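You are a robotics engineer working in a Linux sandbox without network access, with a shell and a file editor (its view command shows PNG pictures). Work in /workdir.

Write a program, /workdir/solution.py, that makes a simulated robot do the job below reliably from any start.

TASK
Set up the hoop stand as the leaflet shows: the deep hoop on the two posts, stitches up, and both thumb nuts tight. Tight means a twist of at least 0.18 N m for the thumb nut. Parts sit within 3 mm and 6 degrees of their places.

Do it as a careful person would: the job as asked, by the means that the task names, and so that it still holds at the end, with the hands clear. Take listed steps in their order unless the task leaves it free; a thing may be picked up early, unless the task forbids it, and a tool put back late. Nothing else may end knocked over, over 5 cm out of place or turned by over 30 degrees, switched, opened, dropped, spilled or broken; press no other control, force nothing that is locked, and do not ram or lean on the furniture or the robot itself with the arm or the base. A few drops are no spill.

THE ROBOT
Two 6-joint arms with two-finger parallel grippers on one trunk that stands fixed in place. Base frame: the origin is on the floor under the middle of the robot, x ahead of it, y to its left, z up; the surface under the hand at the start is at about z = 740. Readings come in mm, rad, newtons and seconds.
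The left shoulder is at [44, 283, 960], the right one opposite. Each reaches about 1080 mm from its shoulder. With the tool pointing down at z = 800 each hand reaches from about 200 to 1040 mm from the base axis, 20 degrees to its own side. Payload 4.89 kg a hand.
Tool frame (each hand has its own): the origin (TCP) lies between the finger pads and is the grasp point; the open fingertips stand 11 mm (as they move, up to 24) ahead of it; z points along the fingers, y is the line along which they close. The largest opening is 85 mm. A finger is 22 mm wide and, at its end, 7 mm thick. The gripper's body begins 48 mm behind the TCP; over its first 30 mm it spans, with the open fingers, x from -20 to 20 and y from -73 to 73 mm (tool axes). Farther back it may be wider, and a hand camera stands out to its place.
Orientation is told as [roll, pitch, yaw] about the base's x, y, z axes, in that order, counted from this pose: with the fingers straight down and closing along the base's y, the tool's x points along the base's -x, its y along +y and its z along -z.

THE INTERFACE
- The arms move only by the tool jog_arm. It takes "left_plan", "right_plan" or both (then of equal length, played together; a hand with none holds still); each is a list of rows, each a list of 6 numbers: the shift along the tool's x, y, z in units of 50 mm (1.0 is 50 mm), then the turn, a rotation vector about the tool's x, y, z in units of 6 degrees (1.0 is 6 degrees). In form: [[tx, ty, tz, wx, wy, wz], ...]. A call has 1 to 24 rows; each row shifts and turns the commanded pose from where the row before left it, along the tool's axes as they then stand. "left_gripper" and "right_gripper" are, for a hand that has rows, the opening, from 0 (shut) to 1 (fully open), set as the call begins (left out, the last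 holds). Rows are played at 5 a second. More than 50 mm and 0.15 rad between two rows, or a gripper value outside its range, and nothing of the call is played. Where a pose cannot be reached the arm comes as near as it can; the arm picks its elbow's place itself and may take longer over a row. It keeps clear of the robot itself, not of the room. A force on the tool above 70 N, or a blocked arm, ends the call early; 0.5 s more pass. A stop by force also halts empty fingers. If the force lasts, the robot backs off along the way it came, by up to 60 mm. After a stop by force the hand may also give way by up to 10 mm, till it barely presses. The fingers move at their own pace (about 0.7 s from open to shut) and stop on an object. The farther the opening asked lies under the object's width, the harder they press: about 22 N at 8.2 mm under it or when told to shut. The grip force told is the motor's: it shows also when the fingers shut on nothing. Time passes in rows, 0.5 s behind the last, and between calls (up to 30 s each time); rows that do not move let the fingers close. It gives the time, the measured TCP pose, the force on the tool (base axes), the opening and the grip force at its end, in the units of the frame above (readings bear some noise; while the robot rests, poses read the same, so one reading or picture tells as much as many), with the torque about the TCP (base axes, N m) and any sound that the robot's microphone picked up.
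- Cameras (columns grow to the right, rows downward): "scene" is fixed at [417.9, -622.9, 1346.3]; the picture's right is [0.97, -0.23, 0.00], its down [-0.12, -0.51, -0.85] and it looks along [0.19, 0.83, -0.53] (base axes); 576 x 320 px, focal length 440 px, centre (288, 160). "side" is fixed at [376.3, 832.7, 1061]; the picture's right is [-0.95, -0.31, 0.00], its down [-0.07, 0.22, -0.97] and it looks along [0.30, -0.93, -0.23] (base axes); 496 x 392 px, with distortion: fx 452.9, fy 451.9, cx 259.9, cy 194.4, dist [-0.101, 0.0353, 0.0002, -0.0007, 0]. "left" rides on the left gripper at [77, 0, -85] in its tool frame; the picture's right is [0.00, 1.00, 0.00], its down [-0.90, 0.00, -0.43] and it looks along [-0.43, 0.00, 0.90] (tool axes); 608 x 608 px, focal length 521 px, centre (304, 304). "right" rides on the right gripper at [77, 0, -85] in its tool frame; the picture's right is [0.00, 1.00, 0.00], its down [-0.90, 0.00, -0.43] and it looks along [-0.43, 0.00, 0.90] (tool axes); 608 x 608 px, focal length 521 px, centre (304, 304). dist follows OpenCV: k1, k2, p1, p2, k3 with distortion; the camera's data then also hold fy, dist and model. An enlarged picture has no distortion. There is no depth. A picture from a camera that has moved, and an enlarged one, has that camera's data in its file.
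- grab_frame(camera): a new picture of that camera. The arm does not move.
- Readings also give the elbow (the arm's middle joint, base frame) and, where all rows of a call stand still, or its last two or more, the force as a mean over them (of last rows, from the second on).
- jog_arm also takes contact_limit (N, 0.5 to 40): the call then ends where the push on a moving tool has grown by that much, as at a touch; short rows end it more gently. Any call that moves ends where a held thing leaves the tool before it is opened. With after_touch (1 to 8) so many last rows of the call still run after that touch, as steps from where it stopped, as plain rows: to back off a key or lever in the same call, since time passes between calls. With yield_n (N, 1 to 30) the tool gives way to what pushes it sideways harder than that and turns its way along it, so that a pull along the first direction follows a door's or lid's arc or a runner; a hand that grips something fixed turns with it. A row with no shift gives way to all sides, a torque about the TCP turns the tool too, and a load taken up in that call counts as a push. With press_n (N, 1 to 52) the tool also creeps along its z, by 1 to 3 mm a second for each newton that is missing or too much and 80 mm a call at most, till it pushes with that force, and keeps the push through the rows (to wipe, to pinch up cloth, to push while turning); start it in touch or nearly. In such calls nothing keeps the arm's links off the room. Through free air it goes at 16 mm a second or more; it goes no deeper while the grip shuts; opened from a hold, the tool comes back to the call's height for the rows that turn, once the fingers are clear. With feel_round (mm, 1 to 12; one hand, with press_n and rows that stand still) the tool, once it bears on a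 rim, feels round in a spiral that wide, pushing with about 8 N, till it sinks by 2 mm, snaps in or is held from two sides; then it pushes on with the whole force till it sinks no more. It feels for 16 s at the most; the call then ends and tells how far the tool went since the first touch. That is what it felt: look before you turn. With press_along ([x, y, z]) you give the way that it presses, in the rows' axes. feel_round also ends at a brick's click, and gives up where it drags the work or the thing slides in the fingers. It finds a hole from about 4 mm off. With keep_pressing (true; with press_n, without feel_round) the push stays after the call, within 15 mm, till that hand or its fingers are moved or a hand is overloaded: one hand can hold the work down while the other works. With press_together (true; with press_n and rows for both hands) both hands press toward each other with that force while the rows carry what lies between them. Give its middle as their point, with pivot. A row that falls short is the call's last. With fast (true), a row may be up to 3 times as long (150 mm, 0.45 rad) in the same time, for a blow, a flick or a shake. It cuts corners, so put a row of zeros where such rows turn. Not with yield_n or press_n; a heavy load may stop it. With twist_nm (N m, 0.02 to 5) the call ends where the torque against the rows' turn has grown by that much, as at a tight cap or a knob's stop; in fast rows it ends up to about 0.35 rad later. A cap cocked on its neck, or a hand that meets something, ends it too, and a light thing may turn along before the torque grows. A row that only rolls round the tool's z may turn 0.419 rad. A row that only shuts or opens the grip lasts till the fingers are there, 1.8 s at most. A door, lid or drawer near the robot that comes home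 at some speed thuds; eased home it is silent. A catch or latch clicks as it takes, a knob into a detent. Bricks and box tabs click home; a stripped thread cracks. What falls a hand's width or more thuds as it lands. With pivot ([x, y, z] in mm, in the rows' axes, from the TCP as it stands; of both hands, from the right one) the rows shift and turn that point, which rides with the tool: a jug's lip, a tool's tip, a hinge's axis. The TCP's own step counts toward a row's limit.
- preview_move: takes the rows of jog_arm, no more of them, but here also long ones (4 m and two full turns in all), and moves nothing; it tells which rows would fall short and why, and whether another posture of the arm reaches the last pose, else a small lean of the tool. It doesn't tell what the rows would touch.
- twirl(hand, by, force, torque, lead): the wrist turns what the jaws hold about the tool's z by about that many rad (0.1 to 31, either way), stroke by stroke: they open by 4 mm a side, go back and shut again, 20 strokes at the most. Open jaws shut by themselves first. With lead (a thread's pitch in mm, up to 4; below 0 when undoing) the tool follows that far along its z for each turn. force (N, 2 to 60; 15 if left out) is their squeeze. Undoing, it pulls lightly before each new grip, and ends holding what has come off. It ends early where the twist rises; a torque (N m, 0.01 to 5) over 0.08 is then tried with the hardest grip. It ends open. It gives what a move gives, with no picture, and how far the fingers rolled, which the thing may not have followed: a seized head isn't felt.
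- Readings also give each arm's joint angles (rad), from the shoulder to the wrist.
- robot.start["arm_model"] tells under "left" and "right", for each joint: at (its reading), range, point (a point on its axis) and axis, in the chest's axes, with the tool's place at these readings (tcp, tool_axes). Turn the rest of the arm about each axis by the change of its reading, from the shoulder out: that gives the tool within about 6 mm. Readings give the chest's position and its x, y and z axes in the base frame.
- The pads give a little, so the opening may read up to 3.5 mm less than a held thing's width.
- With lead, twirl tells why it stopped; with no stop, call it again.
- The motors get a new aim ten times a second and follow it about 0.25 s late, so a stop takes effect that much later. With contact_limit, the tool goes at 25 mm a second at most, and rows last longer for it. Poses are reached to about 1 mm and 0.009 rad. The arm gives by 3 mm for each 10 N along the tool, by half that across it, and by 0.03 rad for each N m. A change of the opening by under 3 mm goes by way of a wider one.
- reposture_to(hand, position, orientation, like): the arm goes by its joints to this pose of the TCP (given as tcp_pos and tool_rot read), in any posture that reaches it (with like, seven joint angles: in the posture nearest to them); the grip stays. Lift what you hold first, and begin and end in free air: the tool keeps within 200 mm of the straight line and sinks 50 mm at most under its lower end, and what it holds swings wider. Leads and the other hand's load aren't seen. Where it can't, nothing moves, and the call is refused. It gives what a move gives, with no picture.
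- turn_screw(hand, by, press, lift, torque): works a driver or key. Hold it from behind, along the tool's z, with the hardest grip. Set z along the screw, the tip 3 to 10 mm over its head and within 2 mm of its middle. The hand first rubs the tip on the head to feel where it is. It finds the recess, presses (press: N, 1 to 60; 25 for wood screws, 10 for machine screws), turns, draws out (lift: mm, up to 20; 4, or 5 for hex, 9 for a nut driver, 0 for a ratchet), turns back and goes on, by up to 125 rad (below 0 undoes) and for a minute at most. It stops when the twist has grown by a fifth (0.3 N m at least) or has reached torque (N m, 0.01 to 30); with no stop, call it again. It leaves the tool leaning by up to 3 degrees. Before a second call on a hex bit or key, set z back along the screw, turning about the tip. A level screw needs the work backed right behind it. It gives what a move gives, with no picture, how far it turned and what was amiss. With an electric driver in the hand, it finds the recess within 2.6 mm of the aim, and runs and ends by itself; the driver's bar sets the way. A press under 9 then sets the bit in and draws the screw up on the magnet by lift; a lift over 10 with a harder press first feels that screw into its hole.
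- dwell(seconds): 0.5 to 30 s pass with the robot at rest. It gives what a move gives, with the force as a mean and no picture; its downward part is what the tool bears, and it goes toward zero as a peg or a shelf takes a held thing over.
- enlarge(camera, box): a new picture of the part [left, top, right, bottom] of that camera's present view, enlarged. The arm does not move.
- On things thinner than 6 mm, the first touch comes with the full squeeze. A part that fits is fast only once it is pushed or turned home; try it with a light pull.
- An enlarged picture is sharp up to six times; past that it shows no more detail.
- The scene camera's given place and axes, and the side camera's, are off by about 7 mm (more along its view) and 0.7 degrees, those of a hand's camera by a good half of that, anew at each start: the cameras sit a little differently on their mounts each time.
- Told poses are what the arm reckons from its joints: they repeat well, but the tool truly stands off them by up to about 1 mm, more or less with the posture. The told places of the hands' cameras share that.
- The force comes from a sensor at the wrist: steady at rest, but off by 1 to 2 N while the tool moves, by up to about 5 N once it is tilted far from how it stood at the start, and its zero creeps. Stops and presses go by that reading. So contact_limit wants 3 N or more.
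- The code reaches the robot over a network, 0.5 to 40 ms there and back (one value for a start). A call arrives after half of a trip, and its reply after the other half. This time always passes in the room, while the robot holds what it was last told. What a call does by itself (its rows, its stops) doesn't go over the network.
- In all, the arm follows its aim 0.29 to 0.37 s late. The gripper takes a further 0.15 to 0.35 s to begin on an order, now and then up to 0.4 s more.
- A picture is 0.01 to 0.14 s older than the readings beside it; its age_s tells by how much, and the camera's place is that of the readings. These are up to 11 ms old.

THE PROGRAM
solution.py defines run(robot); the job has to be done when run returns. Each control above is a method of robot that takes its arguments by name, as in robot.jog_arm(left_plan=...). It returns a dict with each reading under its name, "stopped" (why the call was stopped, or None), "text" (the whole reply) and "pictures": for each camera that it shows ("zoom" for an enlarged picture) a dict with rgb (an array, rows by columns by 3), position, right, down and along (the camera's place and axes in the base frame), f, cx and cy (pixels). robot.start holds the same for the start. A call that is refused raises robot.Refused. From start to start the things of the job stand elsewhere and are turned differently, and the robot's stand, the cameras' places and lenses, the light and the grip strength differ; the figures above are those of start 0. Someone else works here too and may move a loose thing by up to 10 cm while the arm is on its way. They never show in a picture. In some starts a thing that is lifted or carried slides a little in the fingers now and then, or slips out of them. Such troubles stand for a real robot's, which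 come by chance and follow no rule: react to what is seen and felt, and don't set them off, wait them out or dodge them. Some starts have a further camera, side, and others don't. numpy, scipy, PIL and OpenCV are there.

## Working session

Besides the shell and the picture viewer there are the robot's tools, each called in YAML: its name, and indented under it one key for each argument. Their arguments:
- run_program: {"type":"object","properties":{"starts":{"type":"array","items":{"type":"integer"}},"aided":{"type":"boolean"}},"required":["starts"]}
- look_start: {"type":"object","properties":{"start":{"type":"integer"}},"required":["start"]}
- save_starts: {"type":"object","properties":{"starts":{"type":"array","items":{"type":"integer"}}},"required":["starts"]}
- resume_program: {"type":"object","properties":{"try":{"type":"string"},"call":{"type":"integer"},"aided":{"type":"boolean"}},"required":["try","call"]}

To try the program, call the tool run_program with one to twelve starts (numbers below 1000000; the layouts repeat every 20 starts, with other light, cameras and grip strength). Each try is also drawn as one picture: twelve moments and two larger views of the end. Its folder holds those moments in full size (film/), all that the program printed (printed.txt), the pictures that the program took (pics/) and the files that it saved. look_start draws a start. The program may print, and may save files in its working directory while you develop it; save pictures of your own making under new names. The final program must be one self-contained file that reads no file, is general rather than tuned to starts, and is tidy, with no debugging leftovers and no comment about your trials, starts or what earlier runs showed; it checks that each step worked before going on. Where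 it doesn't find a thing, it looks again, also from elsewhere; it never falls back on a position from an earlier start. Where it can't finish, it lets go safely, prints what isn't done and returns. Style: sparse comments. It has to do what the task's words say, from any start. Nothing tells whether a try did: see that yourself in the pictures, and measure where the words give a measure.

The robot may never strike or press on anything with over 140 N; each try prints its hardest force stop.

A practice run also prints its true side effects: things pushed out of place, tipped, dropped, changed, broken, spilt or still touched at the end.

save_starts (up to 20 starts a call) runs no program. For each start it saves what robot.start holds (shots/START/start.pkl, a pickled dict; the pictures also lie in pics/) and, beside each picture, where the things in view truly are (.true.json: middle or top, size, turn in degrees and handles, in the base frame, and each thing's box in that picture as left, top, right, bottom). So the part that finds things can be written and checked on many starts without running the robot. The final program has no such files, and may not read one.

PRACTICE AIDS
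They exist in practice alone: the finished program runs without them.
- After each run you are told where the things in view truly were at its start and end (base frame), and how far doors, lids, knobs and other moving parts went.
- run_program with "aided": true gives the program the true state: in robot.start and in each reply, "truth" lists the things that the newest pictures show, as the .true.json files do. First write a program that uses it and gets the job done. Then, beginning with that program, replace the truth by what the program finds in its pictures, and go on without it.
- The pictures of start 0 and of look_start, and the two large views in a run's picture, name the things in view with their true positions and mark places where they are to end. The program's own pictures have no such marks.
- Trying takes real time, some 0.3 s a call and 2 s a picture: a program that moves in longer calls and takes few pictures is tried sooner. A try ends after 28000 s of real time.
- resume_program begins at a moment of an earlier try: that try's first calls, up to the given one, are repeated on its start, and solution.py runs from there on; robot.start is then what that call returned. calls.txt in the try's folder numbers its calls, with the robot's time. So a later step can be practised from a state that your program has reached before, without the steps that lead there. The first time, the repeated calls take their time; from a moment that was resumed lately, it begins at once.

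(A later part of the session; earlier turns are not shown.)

```bash
cd /workdir; cat dev/src/7_run.py
```

```text
# ---------------------------------------------------------------- the job

# Each stance is the place looked at (from the middle of the work), and the tool's yaw and pitch.
NEAR = ((0, 110, 0, 0.35), (20, 0, -1.5, 0.15), (60, -40, 0, 0.5), (0, 60, 0, -0.1))
WIDE = ((150, 120, -1.0, 0.4), (140, 280, 0, 0.3), (-100, 280, 0, 0.4), (0, 330, -1.5, 0.3))


class Job:
    def __init__(self, robot):
        self.rig, self.scene = Rig(robot), Scene()
        self.hands = [Hand(self.rig, side) for side in ('left', 'right')]
        self.planner = Planner(self.scene, self.hands)
        self.random = np.random.default_rng(0)
        self.setbacks = 0

    def use(self, hand):
        for other in self.hands:
            if other is not hand:
                other.park()
        self.hands.sort(key=lambda other: other is not hand)

    def overlook(self, stances=NEAR):
        """Pictures of the bench from both hands; after setbacks, from ever other places."""
        views, roam = [], min(max(self.setbacks - 1, 0) / 2, 1)
        for hand in list(self.hands):
            self.use(hand)
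            for stance in stances:
                x, y, yaw, pitch = stance + roam * self.random.uniform(-1, 1, 4) * (80, 100, 0.6, 0.2)
                views.append(hand.peer(self.scene.middle + (x, hand.sign * y, 0), 485, hand.sign * yaw, pitch))
        return views

    def get_bearings(self):
        """Finds the middle of the work, and calibrates each hand's camera on the hoop or the base."""
        views = self.overlook()
        found = {look: sightings(look, views)[:1] for look in (HOOP_LOOK, BASE_LOOK, POST_LOOK)}
        targets = [(look, part) for look in (HOOP_LOOK, BASE_LOOK) for part in found[look]]
        if not targets:
            raise Setback('neither the hoop nor the base was found')
        points = np.vstack([part.hull() for parts in found.values() for part in parts])
        self.scene.middle[:2] = (points.min(0) + points.max(0))[:2] / 2
        for hand in [hand for hand in self.hands if not hand.mount.any()]:
            targets.sort(key=lambda target: norm(target[1].place - hand.shoulder))
            self.calibrate(hand, *targets[self.setbacks // 2 % len(targets)])

    def calibrate(self, hand, look, target):
        self.use(hand)
        fits = [(view, fit) for view in hand.circle_round(target.middle, 260) for fit in sightings(look, [view])[:1]]
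        if len(fits) < 4:
            raise Setback(f'the {look.shape.name} is not where it was')
        hand.mount = calibrate(*zip(*fits), look.rests[0][2, 3])

    def survey(self):
        scene = self.scene
        if not all(hand.mount.any() for hand in self.hands):
            self.get_bearings()
        scene.read(self.overlook())
        if not scene.leaflet:
            scene.note_surroundings()
        if scene.missing():
            self.look_for_fallen()
        if scene.missing():
            scene.views += self.overlook(WIDE)
            self.look_for_fallen()
        scene.map_room()
        self.rig.headroom = max(CLEAR, scene.top() + 37)

    def look_for_fallen(self):
        scene = self.scene
        for cloud in scene.strays()[:2]:
            if scene.missing():
                hand = min(self.hands, key=lambda hand: norm(hand.shoulder - cloud.mean(0)))
                self.use(hand)
                self.rig.headroom = max(self.rig.headroom, cloud[:, 2].max() + 20)
                views = hand.circle_round(cloud.mean(0), 270 + np.ptp(cloud, axis=0).max() / 2)
                known = len(scene.parts())
                for kind in scene.missing():
                    if len(cloud) > kind.bulk:
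                        scene.identify(kind, cloud, views, self.random)
                if len(scene.parts()) == known:
                    scene.visited.append(cloud.mean(0))

    def take(self, kind, part, plan):
        hand, others, seen = plan.hand, self.scene.parts(part), part.at(part.pose @ plan.turn)
        pose = seen.pose @ plan.grasp
        self.use(hand)
        hand.travel(pose @ pose_of(-EZ * 85), kind.opening)
        for short in (40, 0):
            view = hand.look()
            seen = on_bench(seen, [view], 5, others, 0.05)
            if credence(seen, [view], others) < PLAUSIBLE:
                self.planner.misses.append(pose)
                raise Setback(f'the {kind.name} is not where it was')
            pose = seen.pose @ plan.grasp
            hand.move(backed_off(pose, hand.aim[2, 3]), stride=20.0)
            if hand.feel(pose @ pose_of(-EZ * short)) and norm((hand.aim - pose)[:3, 3]) > 2.5:
                self.planner.misses.append(pose)
                raise Setback(f'the fingers met something on the way to the {kind.name}')
        hand.grip(0)
        if not -4 < hand.width - kind.width < 2:
            hand.grip(kind.opening)
            self.planner.misses.append(pose)
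            raise Setback(f'the fingers missed the {kind.name}')
        self.scene.loose[kind].remove(part)
        hand.hold, hand.source = Part(kind.whole, inverse(plan.grasp)), seen.pose

    def easiest_turn(self, hand, kind, goal):
        cost, turn = self.planner.best_turn(hand, kind, goal, inverse(hand.hold.pose), self.scene.obstacles())
        if cost == np.inf:
            raise Setback(f'the {hand.side} hand cannot get the {kind.name} to its place')
        return turn

    def bring(self, hand, goal):
        for pose in self.planner.route(hand, goal @ inverse(hand.hold.pose)):
            if not np.allclose(pose, hand.aim):
                hand.move(pose, stride=24.0)

    def hover(self, hand, goal):
        self.bring(hand, shifted(goal, EZ * HOVER))
        hand.watch_load(hand.look(), self.scene.parts())

    def set_down(self, hand, goal):
        """Lowers the load gently to the goal and lets go."""
        hand.feel(shifted(goal, -EZ) @ inverse(hand.hold.pose), 2.0)
        hand.release()

    def turn_over(self, hand, goal):
        """Stands the hoop on its far tab and lays it down from there, letting it pivot in the fingers."""
        grasp, hinge = inverse(hand.hold.pose), np.array([-SPAN, 0, TAB / 2])
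        hand.feel(shifted(propped(goal), -EZ * 2) @ grasp, 2.0)
        if hand.follow([propped(goal, STEEP * (1 - share)) @ turned(grasp, EY * 2 * share, hinge)
                        for share in np.linspace(0, 0.95, 48)]):
            raise Setback('the hoop could not be laid down')
        hand.feel(shifted(hand.aim, -EZ * 14), 2.0)
        hand.release()

    def drag(self, kind, part):
        hand, pose, offset = self.planner.drag(kind, part)
        self.use(hand)
        hand.travel(pose, 0)
        if hand.feel(pose @ pose_of(-EZ * 8)) or hand.feel(shifted(pose, -EZ * 16), 1.0):
            hand.follow(hand.line(hand.aim, shifted(hand.aim, offset), 4.0), press_n=5.0)
        hand.rise(self.rig.headroom)

    def shift(self, slot, part):
        kind = slot.kind
        self.scene.map_room(part)
        plan, goal = self.planner.detour(slot, part)
        if not plan.hand:
            self.drag(kind, part)
            raise Setback(f'the {kind.name} had to be slid clear')
        self.take(kind, part, plan)
        if turns_over(part, goal):
            self.hover(plan.hand, propped(goal))
            self.turn_over(plan.hand, goal)
        else:
            goal = goal @ self.easiest_turn(plan.hand, kind, goal)
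            self.hover(plan.hand, goal)
            self.set_down(plan.hand, goal)
        self.scene.loose[kind].append(Part(kind.whole, goal))
        self.scene.map_room()

    def fetch(self, slot):
        """Takes a part for the slot, first laying it down elsewhere if need be; returns the hand."""
        kind, parts = slot.kind, self.scene.loose[slot.kind]
        if not parts:
            raise Setback(f'a {kind.name} was not found')
        for _ in range(3):
            plan, part = min(((self.planner.fit(slot, part), part) for part in parts),
                             key=lambda option: (option[0].cost, self.scene.base.distance(option[1].hull()).min()))
            if plan.hand:
                self.take(kind, part, plan)
                return plan.hand
            self.shift(slot, part)
        raise Setback(f'no hand can take the {kind.name} to its place')

    def lower_onto(self, hand, slot):
        """Brings the load over its slot, lines it up by sight and lowers it until it rests."""
        kind, scene = slot.kind, self.scene
        turn = self.easiest_turn(hand, kind, scene.fitted(slot).pose)
        self.bring(hand, shifted(scene.fitted(slot).pose @ turn, EZ * (kind.lead + HOVER)))
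        slot.tried, slot.tight = True, False
        rest, heights = kind.lead if kind is NUTS else 0.0, kind.whole.hull[:, 2]
        for x, y in ((0, 0), (1, 0), (-1, 0), (0, 1), (0, -1)):
            for gap in (HOVER, 4):
                view = hand.look()
                hand.watch_load(view, scene.parts())
                goal = scene.seat(slot, view, [hand.load]) @ turn
                pose = goal @ inverse(hand.hold.pose) @ flat(0.9 * x, 0.9 * y, 0, -0.005 * y)
                lift = EZ * (kind.lead + gap)
                hand.settle(shifted(pose, lift), apply(goal, EZ * heights.min()) + lift)
            hand.feel(shifted(hand.aim, EZ * (rest - 1.5) - lift), 0.6 if kind is NUTS else 1.5)
            hand.watch_load(hand.look(), scene.parts())
            if apply(inverse(goal), hand.load.hull())[:, 2].max() < heights.max() + rest + kind.lead / 2:
                return goal
            hand.move(shifted(hand.aim, EZ * (kind.lead + 10)), stride=6.0)
        raise Setback(f'the {kind.name} would not go on')

    def start_thread(self, hand, goal):
        """Turns the nut onto the thread before the fingers first let go of it."""
        angles = np.linspace(0, min(2.7 + hand.roll(hand.aim), 2.4), 19)[1:]
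        if hand.follow([shifted(turned(hand.aim, -EZ * angle, goal[:3, 3]), -EZ * 0.5 * angle) for angle in angles]):
            print('The thumb nut did not turn on freely.')

    def fill(self, slot):
        hand = self.fetch(slot)
        goal = self.lower_onto(hand, slot)
        if slot.kind is NUTS:
            self.start_thread(hand, goal)
        hand.release()
        hand.rise(CLEAR + 15)
        slot.filled = self.scene.holds(slot, [hand.look()])
        if not slot.filled:
            raise Setback(f'the {slot.kind.name} did not stay in its place')

    def tighten(self, slot):
        """Runs the nut down until the wrist feels it tight and the camera sees it on its seat."""
        scene = self.scene
        place = scene.fitted(slot).pose @ NUTS.grasps[0]
        able = [hand for hand in self.hands if hand.posture(backed_off(place))[1] < 805]
        if not able:
            raise Setback('the stand is out of reach')
        hand = min(able, key=lambda hand: norm((hand.aim - place)[:3, 3]))
        self.use(hand)
        heading = hand.heading(place[:3, 3])
        yaw = heading + wrap(scene.base.yaw + 0.3 - heading, np.pi)

        def inspect():
            hand.travel(tool_pose(place[:3, 3] + EZ * 35, yaw), NUTS.opening)
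            return scene.measure_nut(slot, hand.look())

        seat, proud = inspect()
        for twist in TWISTS:
            felt = self.run_down(hand, tool_pose(apply(seat, NUTS.grasps[0][:3, 3] + EZ * 2), yaw), proud, twist)
            seat, proud = inspect()
            slot.tight = felt and proud < 2.5
            if slot.tight:
                return
        raise Setback('the thumb nut does not get tight')

    def run_down(self, hand, pose, proud, twist):
        """Twirls a nut that stands so far above its seat; tells whether the wrist felt that twist twice."""
        nut, felt = apply(pose, EZ * 20), 0
        hand.settle(shifted(pose, EZ * 20), nut)
        if hand.feel(shifted(hand.aim, -EZ * 20), 2.0):
            raise Setback('the fingers met something on the way to the thumb nut')
        for _ in range(max(int(proud / PITCH), 0) + 3):
            stopped = self.rig.act('twirl', hand=hand.side, by=7.8, force=15, torque=twist, lead=PITCH)
            hand.aim = hand.pose
            hand.settle(pose, nut)
            felt += 'rose to the torque' in (stopped or '')
            if felt == 2:
                return True
        return False

    def work(self):
        """Does what the last survey shows to be left, in the leaflet's order."""
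        scene = self.scene
        for slot in scene.slots:
            if slot.kind is HOOPS and not slot.filled:
                # Nuts that the hoop would overhang are moved out first.
                for nut in list(scene.loose[NUTS]):
                    if not slot.tried and not any(self.planner.fit(later, nut).hand for later in scene.slots[3:]):
                        self.shift(scene.slots[3], nut)
            if not slot.filled:
                self.fill(slot)
            if not slot.done:
                self.tighten(slot)

    def empty_hands(self):
        """Lays what is still held back where it came from."""
        for hand in self.hands:
            if hand.hold and hand.width > 4:
                with contextlib.suppress(Setback):
                    self.bring(hand, shifted(hand.source, EZ * 45))
                with contextlib.suppress(Setback):
                    hand.feel(shifted(hand.aim, EZ * (BENCH - hand.load.hull()[:, 2].min() - 1)), 2.0)
            if hand.hold or hand.reading('gripper_force') > 3:
                hand.release()

    def run(self):
        slots, most = self.scene.slots, 0
        while self.setbacks < PATIENCE:
            try:
                self.empty_hands()
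                self.survey()
                if all(slot.done for slot in slots):
                    break
                self.work()
            except Setback as setback:
                print(f'Setback: {setback}.')
            progress = sum(slot.done for slot in slots)
            self.setbacks, most = 1 if progress > most else self.setbacks + 1, max(most, progress)
        with contextlib.suppress(Setback):
            self.empty_hands()
            for hand in self.hands:
                hand.park()
        for slot in slots:
            if not slot.done:
                print(f'Not done: a {slot.kind.name} is not {"tight" if slot.filled else "in its place"}.')
        if all(slot.done for slot in slots):
            print('The hoop stand is set up.')


def run(robot):
    Job(robot).run()
```

```bash
cd /workdir; cat dev/src/5_job.py dev/src/6_work.py
```

```text
# ---------------------------------------------------------------- the parts

class Kind:
    """How a kind of part is found and handled.

    Grasps are tool poses in the part's frame, and symmetry counts its equal turns about z. It first
    meets its counterpart when it is lead above where it ends up. Core points look like wood or brass
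    from any side, and much the same in each of the guises; bulk is the least size of its cloud of
    points. Rests are its poses on the bench.
    """

    def __init__(self, look, whole, width, opening, grasps, symmetry, lead, core, bulk, guises, rests):
        self.look, self.shape, self.whole, self.name = look, look.shape, whole, whole.name
        self.width, self.opening, self.grasps, self.lead = width, opening, grasps, lead
        self.core, self.bulk, self.guises, self.rests = core, bulk, guises, rests
        self.turns = spins(symmetry)


def spins(count, period=2 * np.pi):
    return [flat(0, 0, 0, period * k / count) for k in range(count)]


def propped(pose, angle=STEEP):
    """The hoop's pose, raised by that angle about the end of one tab."""
    return pose @ turned(np.eye(4), EY * angle, EX * 101)


def pinch(point, pitch, beyond, aside=0.0):
    """The grasp at that pitch whose fingertips reach so far beyond the point."""
    return tool_pose(point, 0, pitch) @ pose_of((aside, 0, beyond - fingertip(24)))


POSTS = Kind(POST_LOOK, LOOSE_POST, width=24.0, opening=46.0, symmetry=4, lead=TENON, bulk=120,
             grasps=[pinch(EZ * POST_BODY, 0, 33)] + [pinch(EZ * 36, side * np.pi / 2, 9) for side in (-1, 1)]
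             + [pinch(EZ * z, pitch, 3) for z in (45, 70, 22) for pitch in (-0.8, 0.8)],
             core=np.vstack([grid([-10, 10], [-10, 10], np.arange(2, 84, 13.5)), grid([-8, 8], [-8, 8], [-19, -9])]),
             guises=[end @ spin for end in (np.eye(4), upended(32)) for spin in spins(4, np.pi / 2)],
             rests=[spin @ pose_of((-36, 0, 12), EY * np.pi / 2) for spin in spins(6)])
HOOPS = Kind(HOOP_LOOK, HOOP, width=24.0, opening=46.0, symmetry=2, lead=STUD_TIP - POST_BODY, bulk=200,
             grasps=[side @ pinch((x, 0, 7.5), pitch, beyond) for side in (np.eye(4), upended(7))
                     for x, pitch, beyond in ((-83, 0, 5), (-87, -0.5, 0), (-87, 0.5, 0))],
             core=np.vstack([spokes(32) * 64 + EZ * CLOTH, grid([-98, -76, 76, 98], [-9, 0, 9], [TAB])]),
             guises=[np.eye(4), upended(8), upended(15), upended(15) @ upended(8)],
             rests=spins(12) + [spin @ upended(8) for spin in spins(6, np.pi)])
UNDERHAND = pinch((-80, 0, 7.5), -2.34, 0)
NUTS = Kind(NUT_LOOK, NUT, width=27.5, opening=40.0, symmetry=24, lead=7.0, bulk=20,
            grasps=[pinch(EZ * 9, 0, 4.3)]
            + [pinch(EZ * z, side * pitch, beyond, side * aside) for side in (-1, 1) for z, pitch, beyond, aside
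               in ((9, 0.25, 4.3, 3), (9, 0.5, 4.3, 5), (9, 0.9, 3.5, 5), (9, np.pi / 2, 8, 0), (6.5, 2.2, 3, -5))],
            core=np.vstack([spokes(14) * 12.5 + EZ * z for z in (5, 13)]),
            guises=[turned(end, turn, EZ * 9) for end in (np.eye(4), upended(9)) for turn in (0 * EZ, *0.4 * spokes(4))],
            rests=[np.eye(4)] + [spin @ pose_of((-9, 0, NUT_RADIUS), EY * np.pi / 2) for spin in spins(6)])


class Slot:
    """A part's place on the stand."""

    def __init__(self, kind, end, height):
        self.kind, self.end, self.pose = kind, end, flat(end * SPAN, 0, height)
        self.tried = self.filled = self.tight = False

    @property
    def done(self):
        return self.filled and (self.tight or self.kind is not NUTS)


class Scene:
    """What is known of the parts: the loose ones by kind, the fitted ones by their slots on the base."""

    def __init__(self):
        self.middle = np.array([630.0, 60.0, BENCH])
        self.base = self.leaflet = self.backdrop = self.clutter = self.room = None
        self.fixtures, self.views, self.visited = [], [], []
        self.loose = {HOOPS: [], POSTS: [], NUTS: []}
        self.slots = [Slot(POSTS, -1, 0), Slot(POSTS, 1, 0), Slot(HOOPS, 0, POST_BODY),
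                      Slot(NUTS, -1, POST_BODY + TAB), Slot(NUTS, 1, POST_BODY + TAB)]
        self.hoop_slot = self.slots[2]

    def fitted(self, slot):
        return Part(slot.kind.shape, self.base.pose @ slot.pose)

    def lost(self, kind):
        return sum(slot.kind is kind and not slot.filled for slot in self.slots) - len(self.loose[kind])

    def missing(self):
        return [kind for kind in self.loose if self.lost(kind)]

    def parts(self, *but, finished=False):
        """All parts but those named (parts or slots); if finished, with the stand as it will be."""
        fitted = [self.fitted(slot) for slot in self.slots if (slot.filled or finished) and slot not in but]
        return [part for part in (self.base, *self.fixtures, *sum(self.loose.values(), fitted)) if part not in but]

    def obstacles(self, *but, finished=False):
        return np.vstack([part.hull() for part in (self.leaflet, *self.parts(*but, finished=finished))])

    def top(self):
        return max(part.hull()[:, 2].max() for part in self.parts())

    def read(self, views):
        """Finds anew, in pictures of the whole bench, the parts that are fitted or stand upright on it."""
        fitted = [self.fitted(slot) for slot in self.slots if slot.filled]
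        base = next(iter(search(BASE_LOOK, views, fitted, [self.base] if self.base else [])), self.base)
        if not base:
            raise Setback('the base was not found')
        if self.base and abs(wrap(base.yaw - self.base.yaw)) > np.pi / 2:
            base = base.at(base.pose @ flat(0, 0, 0, np.pi))
        self.base, self.views, self.loose = base, views, {kind: [] for kind in self.loose}
        for slot in self.slots:
            slot.filled = slot.kind is POSTS and slot.filled or slot.tried and self.holds(slot, views, 2)
        for kind in self.loose:
            for part in search(kind.look, views, self.parts()) if self.lost(kind) else ():
                self.admit(kind, part)

    def note_surroundings(self):
        """Notes what else is on the bench, while all parts are still loose."""
        if self.missing():
            raise Setback('not all parts were found')
        a, b = (post.place for post in self.loose[POSTS])
        self.fixtures = [Part(RACK, flat(*(a + b)[:2] / 2, BENCH, bearing(b - a)))]
        # The leaflet leans back from a line behind the parts.
        foot = max(a[0] + 300, *(part.hull()[:, 0].max() + 12 for part in self.parts()))
        self.leaflet = Part(LEAFLET, pose_of((foot, 0, BENCH), 0.6 * EY))
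        share = np.maximum(bare_share(self.views, self.parts()), footprint(self.parts(), 20))
        self.backdrop = ndimage.binary_erosion(ndimage.binary_closing(share > 0.8, iterations=2), iterations=2)
        self.backdrop &= AREA[..., 0] < foot + 30
        taken = ndimage.binary_opening(share < 0.3, iterations=3) & (AREA[..., 0] > a[0] - 40) & (AREA[..., 0] < foot)
        self.clutter = np.vstack([AREA[::5, ::5][taken[::5, ::5]] + EZ * (BENCH + z) for z in (20, 40, 60)])

    def map_room(self, *lifted):
        """Charts how far the bench is bare around each cell, once those parts are lifted."""
        bare = (bare_share(self.views, self.parts()) > 0.4) | footprint(lifted, 20) & self.backdrop
        bare &= ~footprint(self.parts(*lifted), 1) & (AREA[..., 0] < self.leaflet.place[0])
        self.room = ndimage.distance_transform_edt(bare) * CELL

    def admit(self, kind, part):
        """Takes note of a part that was seen, unless it cannot be one of those that are lost."""
        for slot in self.slots:
            if slot.kind is kind and part.tilt < 0.06 and norm(part.place - self.fitted(slot).point(z=3)) < 7:
                slot.tried = slot.filled = True
                return
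        if self.lost(kind) and not any(part.overlaps(other) for other in self.parts(*self.fixtures)):
            self.loose[kind].append(part)

    def strays(self):
        """Clouds of points where wood or brass has turned up since the work began, the likeliest first."""
        axes = ticks(280, 5), ticks(440, 5), np.arange(4, 210, 6)
        points, size = grid(*axes) + self.middle, [len(axis) for axis in axes]
        in_front = apply(inverse(self.leaflet.pose), points)[:, 0] < np.where(points[:, 2] < BENCH + 25, 25, -15)
        surety = np.zeros(len(points))
        surety[in_front] = loose_matter(self.views, self.parts(), self.backdrop, points[in_front])
        labels, count = ndimage.label(ndimage.binary_dilation(surety.reshape(size) > 0, iterations=2))
        clouds, bulk = [], min(kind.bulk for kind in self.missing())
        for label in range(1, count + 1):
            within = (labels.ravel() == label) & (surety > 0)
            if within.sum() > bulk:
                visits = sum(norm(points[within].mean(0) - place) < 35 for place in self.visited)
                clouds.append((np.sort(surety[within])[-3 * bulk:].sum() / (1 + visits), points[within]))
        return [cloud for _, cloud in sorted(clouds, key=lambda pair: -pair[0])]

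    def identify(self, kind, cloud, views, random):
        """Tries whether the cloud is a fallen part of that kind, given close pictures of it."""
        others, fits = self.parts(), []
        for _ in range(3):
            pose = tumble(kind.core, cloud, views + self.views, random)
            for guise in kind.guises:
                part = slide(Part(kind.whole, pose @ guise), views, grid(*[ticks(3, 1)] * 3), others=others)
                part = refine(part, views, (3, 3, 3, 0.3, 0.3, 0.3), others)
                fits += [(0.0, part), (0.02, refine(levelled(part), views, (3, 3, 3, 0, 0, 0.3), others))]
        score, part = max(((bonus + evidence(part, views, others).mean(), part) for bonus, part in fits),
                          key=lambda fit: fit[0])
        if score > CREDIBLE + 0.06 and len(witnesses(part, views, others, PLAUSIBLE)) >= 2:
            gap = part.hull()[:, 2].min() - BENCH
            self.admit(kind, part.at(shifted(part.pose, -EZ * gap)) if abs(gap) < 1.8 else part)

    def holds(self, slot, views, count=1):
        """Whether so many pictures show the slot's part in place; a nut may be anywhere along its thread."""
        part, others = self.fitted(slot), self.parts(slot)
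        parts = [part.at(shifted(part.pose, EZ * z)) for z in ((0, 3.5, 7) if slot.kind is NUTS else (0,))]
        scores = [max(credence(on_bench(part, [view], 2, others), [view], others) for part in parts) for view in views]
        return sorted(scores)[-count] > CREDIBLE

    def track(self, view, others=()):
        """Measures the stand's place anew, by the hoop if that is on and in view."""
        slot = self.hoop_slot
        anchors = [(self.fitted(slot), slot.pose, slot)] if slot.filled else []
        for anchor, offset, itself in anchors + [(self.base, np.eye(4), self.base)]:
            rest = [*self.parts(itself), *others]
            anchor = on_bench(anchor, [view], 5, rest)
            if credence(anchor, [view], rest) > PLAUSIBLE:
                self.base = self.base.at(anchor.pose @ inverse(offset))
                return
        raise Setback('the stand is not where it was')

    def seat(self, slot, view, others=()):
        """The pose that the slot's part is to have, going by this picture."""
        self.track(view, others)
        pose = self.fitted(slot).pose
        if slot.kind is NUTS:
            below = self.slots[slot.end > 0]
            post = self.fitted(below)
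            seen = refine(post, [view], (0.5, 0.5, 0, 0, 0, 0.03), [*self.parts(below), *others])
            pose = shifted(pose, seen.place - post.place)
        return pose

    def measure_nut(self, slot, view):
        """The nut's seat, and how far above it the nut stands."""
        seated, others = Part(NUT, self.seat(slot, view)), self.parts(slot)
        nut = slide(seated, [view], grid(ticks(0.6, 0.3), ticks(0.6, 0.3), np.arange(-1, 9, 0.4)), others=others)
        nut = refine(nut, [view], (0.2, 0.2, 2, 0, 0, 0), others)
        if credence(nut, [view], others) < PLAUSIBLE:
            raise Setback('the thumb nut is not on its stud')
        sight, offset = unit(view.eye - nut.place), nut.place - seated.place
        return seated.pose, offset[2] - sight[2] * (offset[:2] @ sight[:2]) / (sight[:2] @ sight[:2])

    def bare_rests(self, kind, near):
        """Poses in which a part of that kind can be laid down, the handiest first."""
        spots, options = grid(ticks(200, 20), ticks(300, 20), [0]) + self.middle, []
        for rest in kind.rests:
            room = on_map(self.room, spots[:, None] + apply(rest, kind.core)).min(1)
            costs = np.where(room > 8, norm(spots - near) - 4 * np.minimum(room, 55), np.inf)
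            options += [(costs[k] - 1000 * rest[2, 2], shifted(rest, spots[k]))
                        for k in np.argsort(costs)[:20] if costs[k] < np.inf]
        return [pose for _, pose in sorted(options, key=lambda option: option[0])]


# ---------------------------------------------------------------- planning

Plan = collections.namedtuple('Plan', 'cost hand turn grasp', defaults=(np.inf, None, None, None))


def turns_over(part, goal):
    return part.shape is HOOP and part.pose[2, 2] < 0 < goal[2, 2]


class Planner:
    def __init__(self, scene, hands):
        self.scene, self.hands = scene, hands
        self.misses = []

    def effort(self, hand, opening, pose, obstacles):
        """What speaks against gripping at that pose among those points; infinite where it cannot be done."""
        if lean(pose) > 1.0 or not hand.reaches(pose, backed_off(pose)):
            return np.inf
        wrist = hand.wrist(pose)
        if Part(gripper(min(opening, 26)), pose).hull()[:, 2].min() < BENCH + 0.5 or wrist[:, 2].min() < BENCH + 110:
            return np.inf
        local = apply(inverse(pose), obstacles)
        near = local[(norm(local[:, :2]) < 115) & (local[:, 2] < 40)]
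        gap = gripper(opening, 150).distance(near).min(initial=12)
        if gap < 2 or norm(np.vstack([obstacles, self.scene.clutter]) - wrist[:, None]).min() < 75:
            return np.inf
        missed = sum(norm((miss - pose)[:3, 3]) < 15 and norm(turn_between(miss, pose)) < 0.6 for miss in self.misses)
        return (20 * lean(pose) + 0.3 * hand.roll(pose) ** 2 + hand.posture(pose)[1] / 200
                + 0.04 * (12 - gap) ** 2 + 6 * missed)

    def best_turn(self, hand, kind, goal, grasp, obstacles):
        """The cost of the easiest of the equal ways to put a part at the goal, and that way's turn."""
        costs = []
        for turn in kind.turns:
            pose = goal @ turn @ grasp
            if kind is NUTS and goal[2, 3] > BENCH + POST_BODY and hand.roll(pose) < -0.9:
                costs.append(np.inf)  # The wrist needs room to start the thread.
            else:
                outlook = norm((apply(pose, hand.CAMERA) - self.scene.base.place)[:2])
                costs.append(self.effort(hand, kind.opening, pose, obstacles) + outlook / 80)
        return min(costs), kind.turns[np.argmin(costs)]

    def carry(self, kind, part, goal, grasps, obstacles):
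        """The easiest way to take the part to the goal."""
        best, others = Plan(), self.scene.parts(part)
        for hand, grasp in itertools.product(self.hands, grasps):
            putting = None
            for turn in kind.turns:
                pose = part.pose @ turn @ grasp
                cost = self.effort(hand, kind.opening, pose, obstacles)
                if cost < best.cost:
                    putting = putting or self.best_turn(hand, kind, goal, grasp, obstacles)[0]
                    eye = apply(backed_off(pose), hand.CAMERA)
                    hidden = np.any([other.hides(eye, apply(part.pose, kind.core)) for other in others], 0).mean()
                    tips = apply(pose, grid([-10, 10], [-30, 30], [20]))
                    cost += putting + 6 * hidden + 3 * ramp(on_map(self.scene.room, tips), 8, 0).mean()
                    cost += norm(tips.mean(0) - part.middle) / 20
                    best = min(best, Plan(cost, hand, turn, grasp), key=lambda plan: plan.cost)
        return best

    def fit(self, slot, part, *ignored):
        kind = slot.kind
        obstacles = self.scene.obstacles(slot, part, *ignored, finished=kind is NUTS)
        grasps = kind.grasps[:1] if kind is NUTS else kind.grasps
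        return self.carry(kind, part, self.scene.fitted(slot).pose, grasps, obstacles)

    def lay(self, kind, part, goal, grasps, obstacles):
        """Like carry, but a hoop that has to be turned over is first stood on one tab."""
        if turns_over(part, goal):
            goal, grasps = propped(goal), [UNDERHAND]
        return self.carry(kind, part, goal, grasps, obstacles)

    def detour(self, slot, part):
        """A way to lay the part down so that it is nearer to being fit for its slot: the plan and the goal."""
        kind, obstacles = slot.kind, self.scene.obstacles(part)
        grasps = [grasp for grasp in kind.grasps
                  if any(self.effort(hand, kind.opening, part.pose @ turn @ grasp, obstacles) < np.inf
                         for hand in self.hands for turn in kind.turns)]
        for goal in self.scene.bare_rests(kind, part.middle):
            plan = self.lay(kind, part, goal, grasps, obstacles)
            if not plan.hand:
                continue
            laid = Part(kind.whole, goal)
            if kind is POSTS or laid.tilt < 1:
                onward = [self.fit(slot, laid, part)]
            else:
                onward = (self.lay(kind, laid, flat(*laid.middle[:2], BENCH) @ spin, kind.grasps, obstacles)
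                          for spin in spins(1 if kind is NUTS else 6))
            if any(step.hand for step in onward):
                return plan, goal
        return Plan(), None

    def drag(self, kind, part):
        """A way to slide a wedged part into the open under shut fingertips: the hand, its pose and the shift."""
        scene, hull = self.scene, part.hull()
        walls = scene.parts(part, *scene.loose[NUTS])

        def gap(offset):
            return min(wall.distance(hull + offset).min() for wall in walls)

        def room(offset):
            return np.minimum(on_map(scene.room, hull + offset), 40).mean()

        offsets = [offset for offset in np.kron([[30], [60], [90]], spokes(36)) if room(offset) > 3
                   and all(gap(share * offset) > min(gap(0), 0) - 2 for share in (0.25, 0.5, 0.75, 1))]
        top = np.r_[part.middle[:2], hull[norm((hull - part.middle)[:, :2]) < 6, 2].max()]
        poses = [shifted(spin @ pinch(EZ * 4, pitch, 0, 16 * pitch), top) for spin in spins(12) for pitch in (0, 0.6)]
        obstacles = scene.obstacles(part)
        options = [(self.effort(hand, 0, pose, obstacles), hand, pose) for hand in self.hands for pose in poses]
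        cost, hand, pose = min(options, key=lambda option: option[0])
        if cost == np.inf or not offsets:
            raise Setback(f'there is no way to get at the {kind.name}')
        return hand, pose, max(offsets, key=lambda offset: room(offset) - norm(offset) / 10)

    def route(self, hand, end):
        """The poses by way of which the load gets to the end, no higher than it needs to clear everything."""
        obstacles = np.vstack([self.scene.obstacles(), self.scene.clutter])

        def free(pose):
            local = apply(inverse(pose), obstacles[norm(obstacles - pose[:3, 3]) < 210])
            gaps = [body.distance(local).min(initial=99) for body in (hand.hold, gripper(28))]
            return min(*gaps, apply(pose, hand.hold.hull())[:, 2].min() - BENCH) > 12

        sidesteps = [0 * EZ, *60 * spokes(6)]
        choices = itertools.product((40, 65, 90, 120, 150, 190, 240), (0, 30, 60, 110), sidesteps)
        for back, above, aside in sorted(choices, key=lambda choice: choice[0] + choice[1] + norm(choice[2]) / 2):
            first, last = hand.aim @ pose_of(-EZ * back), shifted(end, EZ * above)
            poses = [first, shifted(first, aside), last]
            if all(free(pose) for a, b in zip(poses, poses[1:]) for pose in hand.line(a, b, 14.0, False)):
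                return [*poses, end]
        return [backed_off(hand.aim, self.scene.top() + 110), shifted(end, EZ * 110), end]
```

```bash
cd /workdir; cat dev/src/4_hands.py; cat dev/x_drop.py dev/x_quick.py; cat dev/lg
```

```text
# ---------------------------------------------------------------- the hands

class Rig:
    """The robot, its newest readings, and the height at which an empty hand passes over all parts."""

    def __init__(self, robot):
        self.robot, self.readings = robot, robot.start
        self.headroom = CLEAR

    def ask(self, control, **arguments):
        try:
            return getattr(self.robot, control)(**arguments)
        except self.robot.Refused as refusal:
            raise Setback(f'{control} was refused: {refusal}') from None

    def act(self, control, **arguments):
        self.readings = self.ask(control, **arguments)
        return self.readings['stopped']


class Hand:
    CAMERA = np.array([76.7, 0, -84.8])
    GAZE = np.array([-0.43, 0, 0.903])

    def __init__(self, rig, side):
        self.rig, self.side = rig, side
        self.sign = 1 if side == 'left' else -1
        self.shoulder = np.add(rig.readings['chest position'], rig.readings['arm_model'][side]['point'][0])
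        self.aim = self.pose
        self.mount = np.zeros(6)
        self.hold = self.source = None

    def reading(self, name):
        return np.array(self.rig.readings[f'{self.side}_{name}'], float)

    @property
    def pose(self):
        return tool_pose(self.reading('tcp_pos'), *self.reading('tool_rot')[::-1])

    @property
    def width(self):
        return float(self.reading('gripper_width'))

    @property
    def load(self):
        """The held part in the base frame; hold is the same in the tool's."""
        return self.hold and self.hold.at(self.pose @ self.hold.pose)

    def wrist(self, pose):
        """Where the three wrist joints are, from the tool back to the forearm."""
        last = pose[:3, 3] - 242 * pose[:3, 2]
        offset = last - self.shoulder
        ahead = flat(0, 0, 0, bearing(offset) + self.sign * np.arcsin(134 / max(norm(offset[:2]), 135)))[:3, 0]
        across = np.cross(EZ, ahead)
        middle = last - 100 * unit(np.cross(pose[:3, 2], across))
        return np.array([last, middle, middle + self.sign * 134 * across])

    def posture(self, pose):
        """The bearing of the arm's plane, and how far its two long links stretch (817 at most)."""
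        offset = self.wrist(pose)[2] - self.shoulder
        return bearing(offset), norm(offset)

    def heading(self, place):
        return self.posture(tool_pose(place, 0))[0]

    def roll(self, pose):
        """How far the wrist is turned from the middle of its range."""
        return wrap(bearing(-pose[:3, 0]) - self.posture(pose)[0])

    def reaches(self, *poses):
        return all(250 < self.posture(pose)[1] < 805 and abs(self.roll(pose)) < 2.8 for pose in poses)

    def drawn_in(self, pose):
        """The pose, moved toward the shoulder if the arm does not stretch that far."""
        while self.posture(pose)[1] > 809:
            pose = shifted(pose, unit((self.shoulder - pose[:3, 3]) * (1, 1, 0)))
        return pose

    def coordinates(self, pose):
        """Place, yaw, pitch and roll, with the yaw counted so that the wrist never passes its stop."""
        roll, pitch, yaw = Rotation.from_matrix(pose[:3, :3] * (-1, 1, -1)).as_euler('xyz')
        azimuth = self.posture(pose)[0]
        return np.r_[pose[:3, 3], azimuth + wrap(yaw - azimuth), pitch, roll]

    def follow(self, poses, opening=None, **options):
        """Plays the poses as rows; returns why the arm stopped short, or None."""
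        if any(lean(pose) > 1.2 or self.wrist(pose)[:, 2].min() < BENCH + 95 for pose in poses):
            raise Setback(f'the {self.side} arm would come too near the bench')
        if opening is not None:
            options[f'{self.side}_gripper'] = opening / OPEN
        for first in range(0, len(poses), 24):
            path = [self.aim, *poses[first:first + 24]]
            steps = [inverse(a) @ b for a, b in zip(path, path[1:])]
            rows = [np.r_[step[:3, 3] / 50, turn_between(np.eye(4), step) / np.radians(6)].tolist() for step in steps]
            stopped = self.rig.act('jog_arm', **{f'{self.side}_plan': rows}, **options)
            self.aim = self.pose if stopped or 'press_n' in options else path[-1]
            if stopped:
                return stopped
        return None

    def line(self, start, end, stride, eased=True):
        start, end = self.coordinates(start), self.coordinates(end)
        length = max(norm((end - start)[:3]), 340 * np.abs((end - start)[3:]).sum())
        shares = np.linspace(0, 1, int(length * (np.pi / 2 if eased else 1) / stride) + 2)[1:]
        shares = (1 - np.cos(np.pi * shares)) / 2 if eased else shares
        return [self.drawn_in(tool_pose(c[:3], *c[3:])) for c in start + np.outer(shares, end - start)]

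    def move(self, goal, opening=None, stride=48.0):
        stopped = self.follow(self.line(self.aim, goal, stride), opening)
        if stopped:
            raise Setback(f'the {self.side} hand was {stopped}')
        if norm(self.pose[:3, 3] - self.aim[:3, 3]) > 2.5 or norm(turn_between(self.pose, self.aim)) > 0.02:
            self.aim = self.pose
            self.follow(self.line(self.aim, goal, stride))

    def feel(self, goal, stride=5.0):
        """Moves slowly toward the goal; tells whether something was touched on the way."""
        return bool(self.follow(self.line(self.aim, goal, stride, False), contact_limit=4.0))

    def settle(self, goal, point):
        """Goes to the goal, making up for the joints' play as it shows at the given point."""
        self.move(goal, stride=20.0)
        local = apply(inverse(goal), point)
        for _ in range(4):
            error = point - apply(self.pose, local)
            if norm(error[:2]) < 0.25:
                break
            self.follow([shifted(self.aim, 0.8 * error * (1, 1, 0))])

    def rise(self, height):
        if self.aim[2, 3] < height - 1:
            self.move(backed_off(self.aim, height), stride=20.0)

    def travel(self, goal, opening=OPEN):
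        """Goes to the goal, or to as near above it as lets the empty hand pass over all parts."""
        self.rise(self.rig.headroom)
        self.move(backed_off(goal, self.rig.headroom), opening)

    def grip(self, opening):
        self.follow([self.aim] * 3, opening)

    def release(self):
        self.hold = None
        self.grip(max(self.width, 26) + 14)

    def park(self):
        home = tool_pose((430, self.sign * 480, 1050), 0)
        if norm(self.aim[:3, 3] - home[:3, 3]) > 20:
            self.travel(home)

    def look(self):
        picture = self.rig.ask('grab_frame', camera=self.side)['pictures'][self.side]
        return View(picture, self.mount, Part(gripper(self.width), self.pose))

    def watch_load(self, view, others):
        """Measures how the load sits in the fingers, in which it may have slid or pivoted."""
        tool, load = self.pose, self.load
        pads = tool @ pose_of(EZ * 15)
        offsets = grid(ticks(9, 0.6), [0], ticks(12, 0.6)) @ tool[:3, :3].T
        turns = np.outer(ticks(0.25, 1.2 / norm(load.hull() - pads[:3, 3]).max()), tool[:3, 1])
        slid = slide(load, [view], offsets, turns, others, pads[:3, 3])
        slid = refine(slid, [view], (2, 0.2, 2, 0.002, 0.03, 0.001), others, pads)
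        kept = refine(load, [view], (0.5, 0.3, 0.5, 0.002, 0.005, 0.001), others, pads)
        load = slid if credence(slid, [view], others) > credence(kept, [view], others) + 0.04 else kept
        if credence(load, [view], others) < PLAUSIBLE:
            raise Setback(f'the {load.shape.name} does not sit in the fingers as it should')
        self.hold = load.at(inverse(tool) @ load.pose)

    def peer(self, point, distance, yaw, pitch, aside=0.0):
        """Looks at the point from that far, leaning toward the shoulder if the arm needs it."""
        for pitch in np.arange(pitch, pitch - 0.9, -0.03):
            pose = tool_pose(point, yaw, pitch) @ pose_of(aside * EY - self.CAMERA - distance * self.GAZE)
            if self.posture(pose)[1] < 805:
                break
        self.travel(pose)
        return self.look()

    def circle_round(self, point, distance):
        """Pictures of the point from five sides."""
        stances = ((80, -0.8, 0.1, 60), (0, -0.8, 0, -30), (0, 0, -0.2, 0), (0, 0.8, 0, 30), (80, 0.8, 0.1, -60))
        return [self.peer(point, distance + farther, self.heading(point) + yaw, pitch, aside)
                for farther, yaw, pitch, aside in stances]

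_follow = Hand.follow
_take = Job.take
_DROP = dict(rows=None, rng=None, count={})
_RATE = dict(post=0.3, hoop=0.6)
def _take2(self, kind, part, plan):
    _take(self, kind, part, plan)
    if _DROP['rng'] is None: _DROP['rng'] = np.random.default_rng(int(abs(plan.hand.mount[0]) * 1e6))
    r = _DROP['rng']; n = _DROP['count'].get(kind.name, 0)
    _DROP['rows'] = int(r.integers(4, 30)) if r.random() < _RATE.get(kind.name, 0.6) and n < 1 + (kind is NUTS) else None
    _DROP['kind'] = kind.name
Job.take = _take2
def _follow2(self, poses, opening=None, **options):
    k = _DROP['rows']
    if not self.hold or k is None or options or opening is not None: return _follow(self, poses, opening, **options)
    if k >= len(poses):
        _DROP['rows'] -= len(poses); return _follow(self, poses, opening, **options)
    _DROP['rows'] = None; _DROP['count'][_DROP['kind']] = _DROP['count'].get(_DROP['kind'], 0) + 1
    if k: _follow(self, poses[:k])
    _follow(self, poses[k:k + 4], self.width + 5)
    note('!! DROP', _DROP['kind'], self.pose[:3, 3]); self.hold = None
    return 'made to drop it'
Hand.follow = _follow2

def _quick(self, slot): slot.tight = True
Job.tighten = _quick
PATIENCE = 6
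#!/bin/sh
grep -v -e '^  #' -e '^  view' -e '^< track' -e '^< watch' -e '^> survey' -e '^> fill' -e '^< holds' -e 'lower_onto  ' -e '^< lower' -e '^< calib' -e '^> identify' -e '^< fit' -e '^< route' -e 'made to drop' -e '^> shift' -e '^> set_down' -e '^> drag' -e '^> try' /workdir/runs/$1/log.txt | sed -e 's/^< read .* filled/< read/' -e 's/\.0\([],]\)/\1/g' -e 's/, /,/g' -e 's/ r\[-\?0,-\?0,[^]]*\]//g' -e 's/ z\[-\?0,-\?0,-1\]//g' -e 's/; the commanded pose.*//' | sed -e 's/ *([0-9]* s)//' -e 's/thumb nut/nut/' -e 's/\([0-9][0-9]\)\.[0-9]*/\1/g' -e 's/the .* hand was stopped in row .* hand): //' | cut -c1-${2:-200}
```

```bash
cd /workdir; ls runs | tail -8; dev/lg 020_start23 150
```

```text
019_start20
019_start21
020_start20
020_start21
020_start22
020_start23
020_start24
020_start25
< read 00000 TRUE
> take  post p[474,17,760] [4 from 8.864]
!! DROP post [538   2.  877]
< read 00000 TRUE post [532,122,752] y68 t90
< strays 901@[535,115,770]
< identify  v36 p[548,81,751] r[-1.571,-0,0.387] [0.79 0.96] lost 0
> take  post p[474,-39,760] [4 from 8.933]
> take  post p[548,81,752] r[-1.571,-0,0.387] [4 from 41]
!! watch_load the post does not sit in the fingers as it should v51 p[686,20,770] r[0.003,-0.003,-0.795] [nan nan nan nan]
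< read 10000 TRUE base [598,-6,763] y52 t5; post [531,121,752] y112 t90; post [543,-80,816] y142 t5
< strays 1874@[582,141,764]
< identify  v60 h[631,163,739] [0.88 0.98 0.97 0.99] lost 1
< identify  v60 p[546,80,751] r[1.57,-1.561,-2.76] [0.87 0.96] lost 0
< strays 902@[620,163,761]
< identify  v73 h[631,163,739] r[-0.003,-0.003,-0.046] [0.88 0.96 0.97 1.  ] lost 1
> take  post p[546,80,752] r[-1.19,-1.571,0] [4 from 38]
!! track the stand is not where it was v80 b[599,-9.1,770] [nan nan nan nan]
< read 10000 TRUE base [598,-6,763] y52 t5; post [530,123,752] y112 t90; post [543,-80,816] y142 t5
< strays 1871@[578,141,766]
< identify  v89 h[631,163,739] [0.87 0.93 0.97 0.99] lost 1
< identify  v89 p[546,81,751] r[-1.571,0,0.378] [0.83 0.95] lost 0
< strays 914@[618,164,763]
< identify  v102 h[631,163,739] [0.85 0.94 0.97 0.99] lost 1
> take  post p[546,81,752] r[-1.571,0,0.378] [4 from 38]
!! track the stand is not where it was v109 b[602,-13,770] [nan nan nan nan]
< read 10000 TRUE base [598,-6,763] y52 t4; post [512,120,752] y19 t90; post [543,-80,816] y142 t4
< strays 1611@[579,143,761]
< identify  v118 h[632,163,738] r[-0.002,-0.003,-0.05] [0.86 0.88 0.96 0.99] lost 1
< identify  v118 p[526,78,751] r[-1.575,0.013,0.321] [0.78 0.93] lost 0
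< strays 732@[631,168,755]
< identify  v131 h[631,163,738] r[0.004,0.003,3.092] [0.88 0.98 0.97 1.  ] lost 1
> take  post p[526,78,752] r[-1.892,1.571,0] [4 from 38]
!! track the stand is not where it was v138 b[600,-5.5,770] [nan nan nan nan]
< read 10000 TRUE base [598,-6,763] y52 t4; post [513,119,752] y18 t90; post [543,-80,816] y142 t4
< strays 1828@[570,139,765]
< identify  v147 h[632,163,738] [0.89 0.92 0.97 0.99] lost 1
< identify  v147 p[526,77,751] r[-1.339,1.566,0.551] [0.86 0.95] lost 0
< strays 767@[632,169,755]
< identify  v160 h[631,163,739] r[-0.004,-0,-0.05] [0.88 0.98 0.97 0.99] lost 1
> take  post p[526,77,752] r[-1.571,-0,0.319] [4 from 38]
!! track the stand is not where it was v167 b[599,-12,770] [ nan 0.44  nan  nan]
< read 10000 TRUE base [598,-6,763] y52 t4; post [514,117,752] y19 t90; post [543,-80,816] y142 t4
< strays 2062@[580,137,765]
< identify  v176 h[632,163,738] r[-0.003,-0.003,-0.05] [0.92 0.94 0.96 0.99] lost 1
< identify  v176 p[527,75,751] r[-1.572,-0.002,0.322] [0.82 0.95] lost 0
< strays 756@[631,166,756]
< identify  v189 h[632,163,738] r[-0.003,-0.004,-0.05] [0.86 0.95 0.96 1.  ] lost 1
> take  post p[527,75,752] r[1.571,0,-2.819] [4 from 38]
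!! track the stand is not where it was v196 b[594,-10,770] [nan nan nan nan]
```

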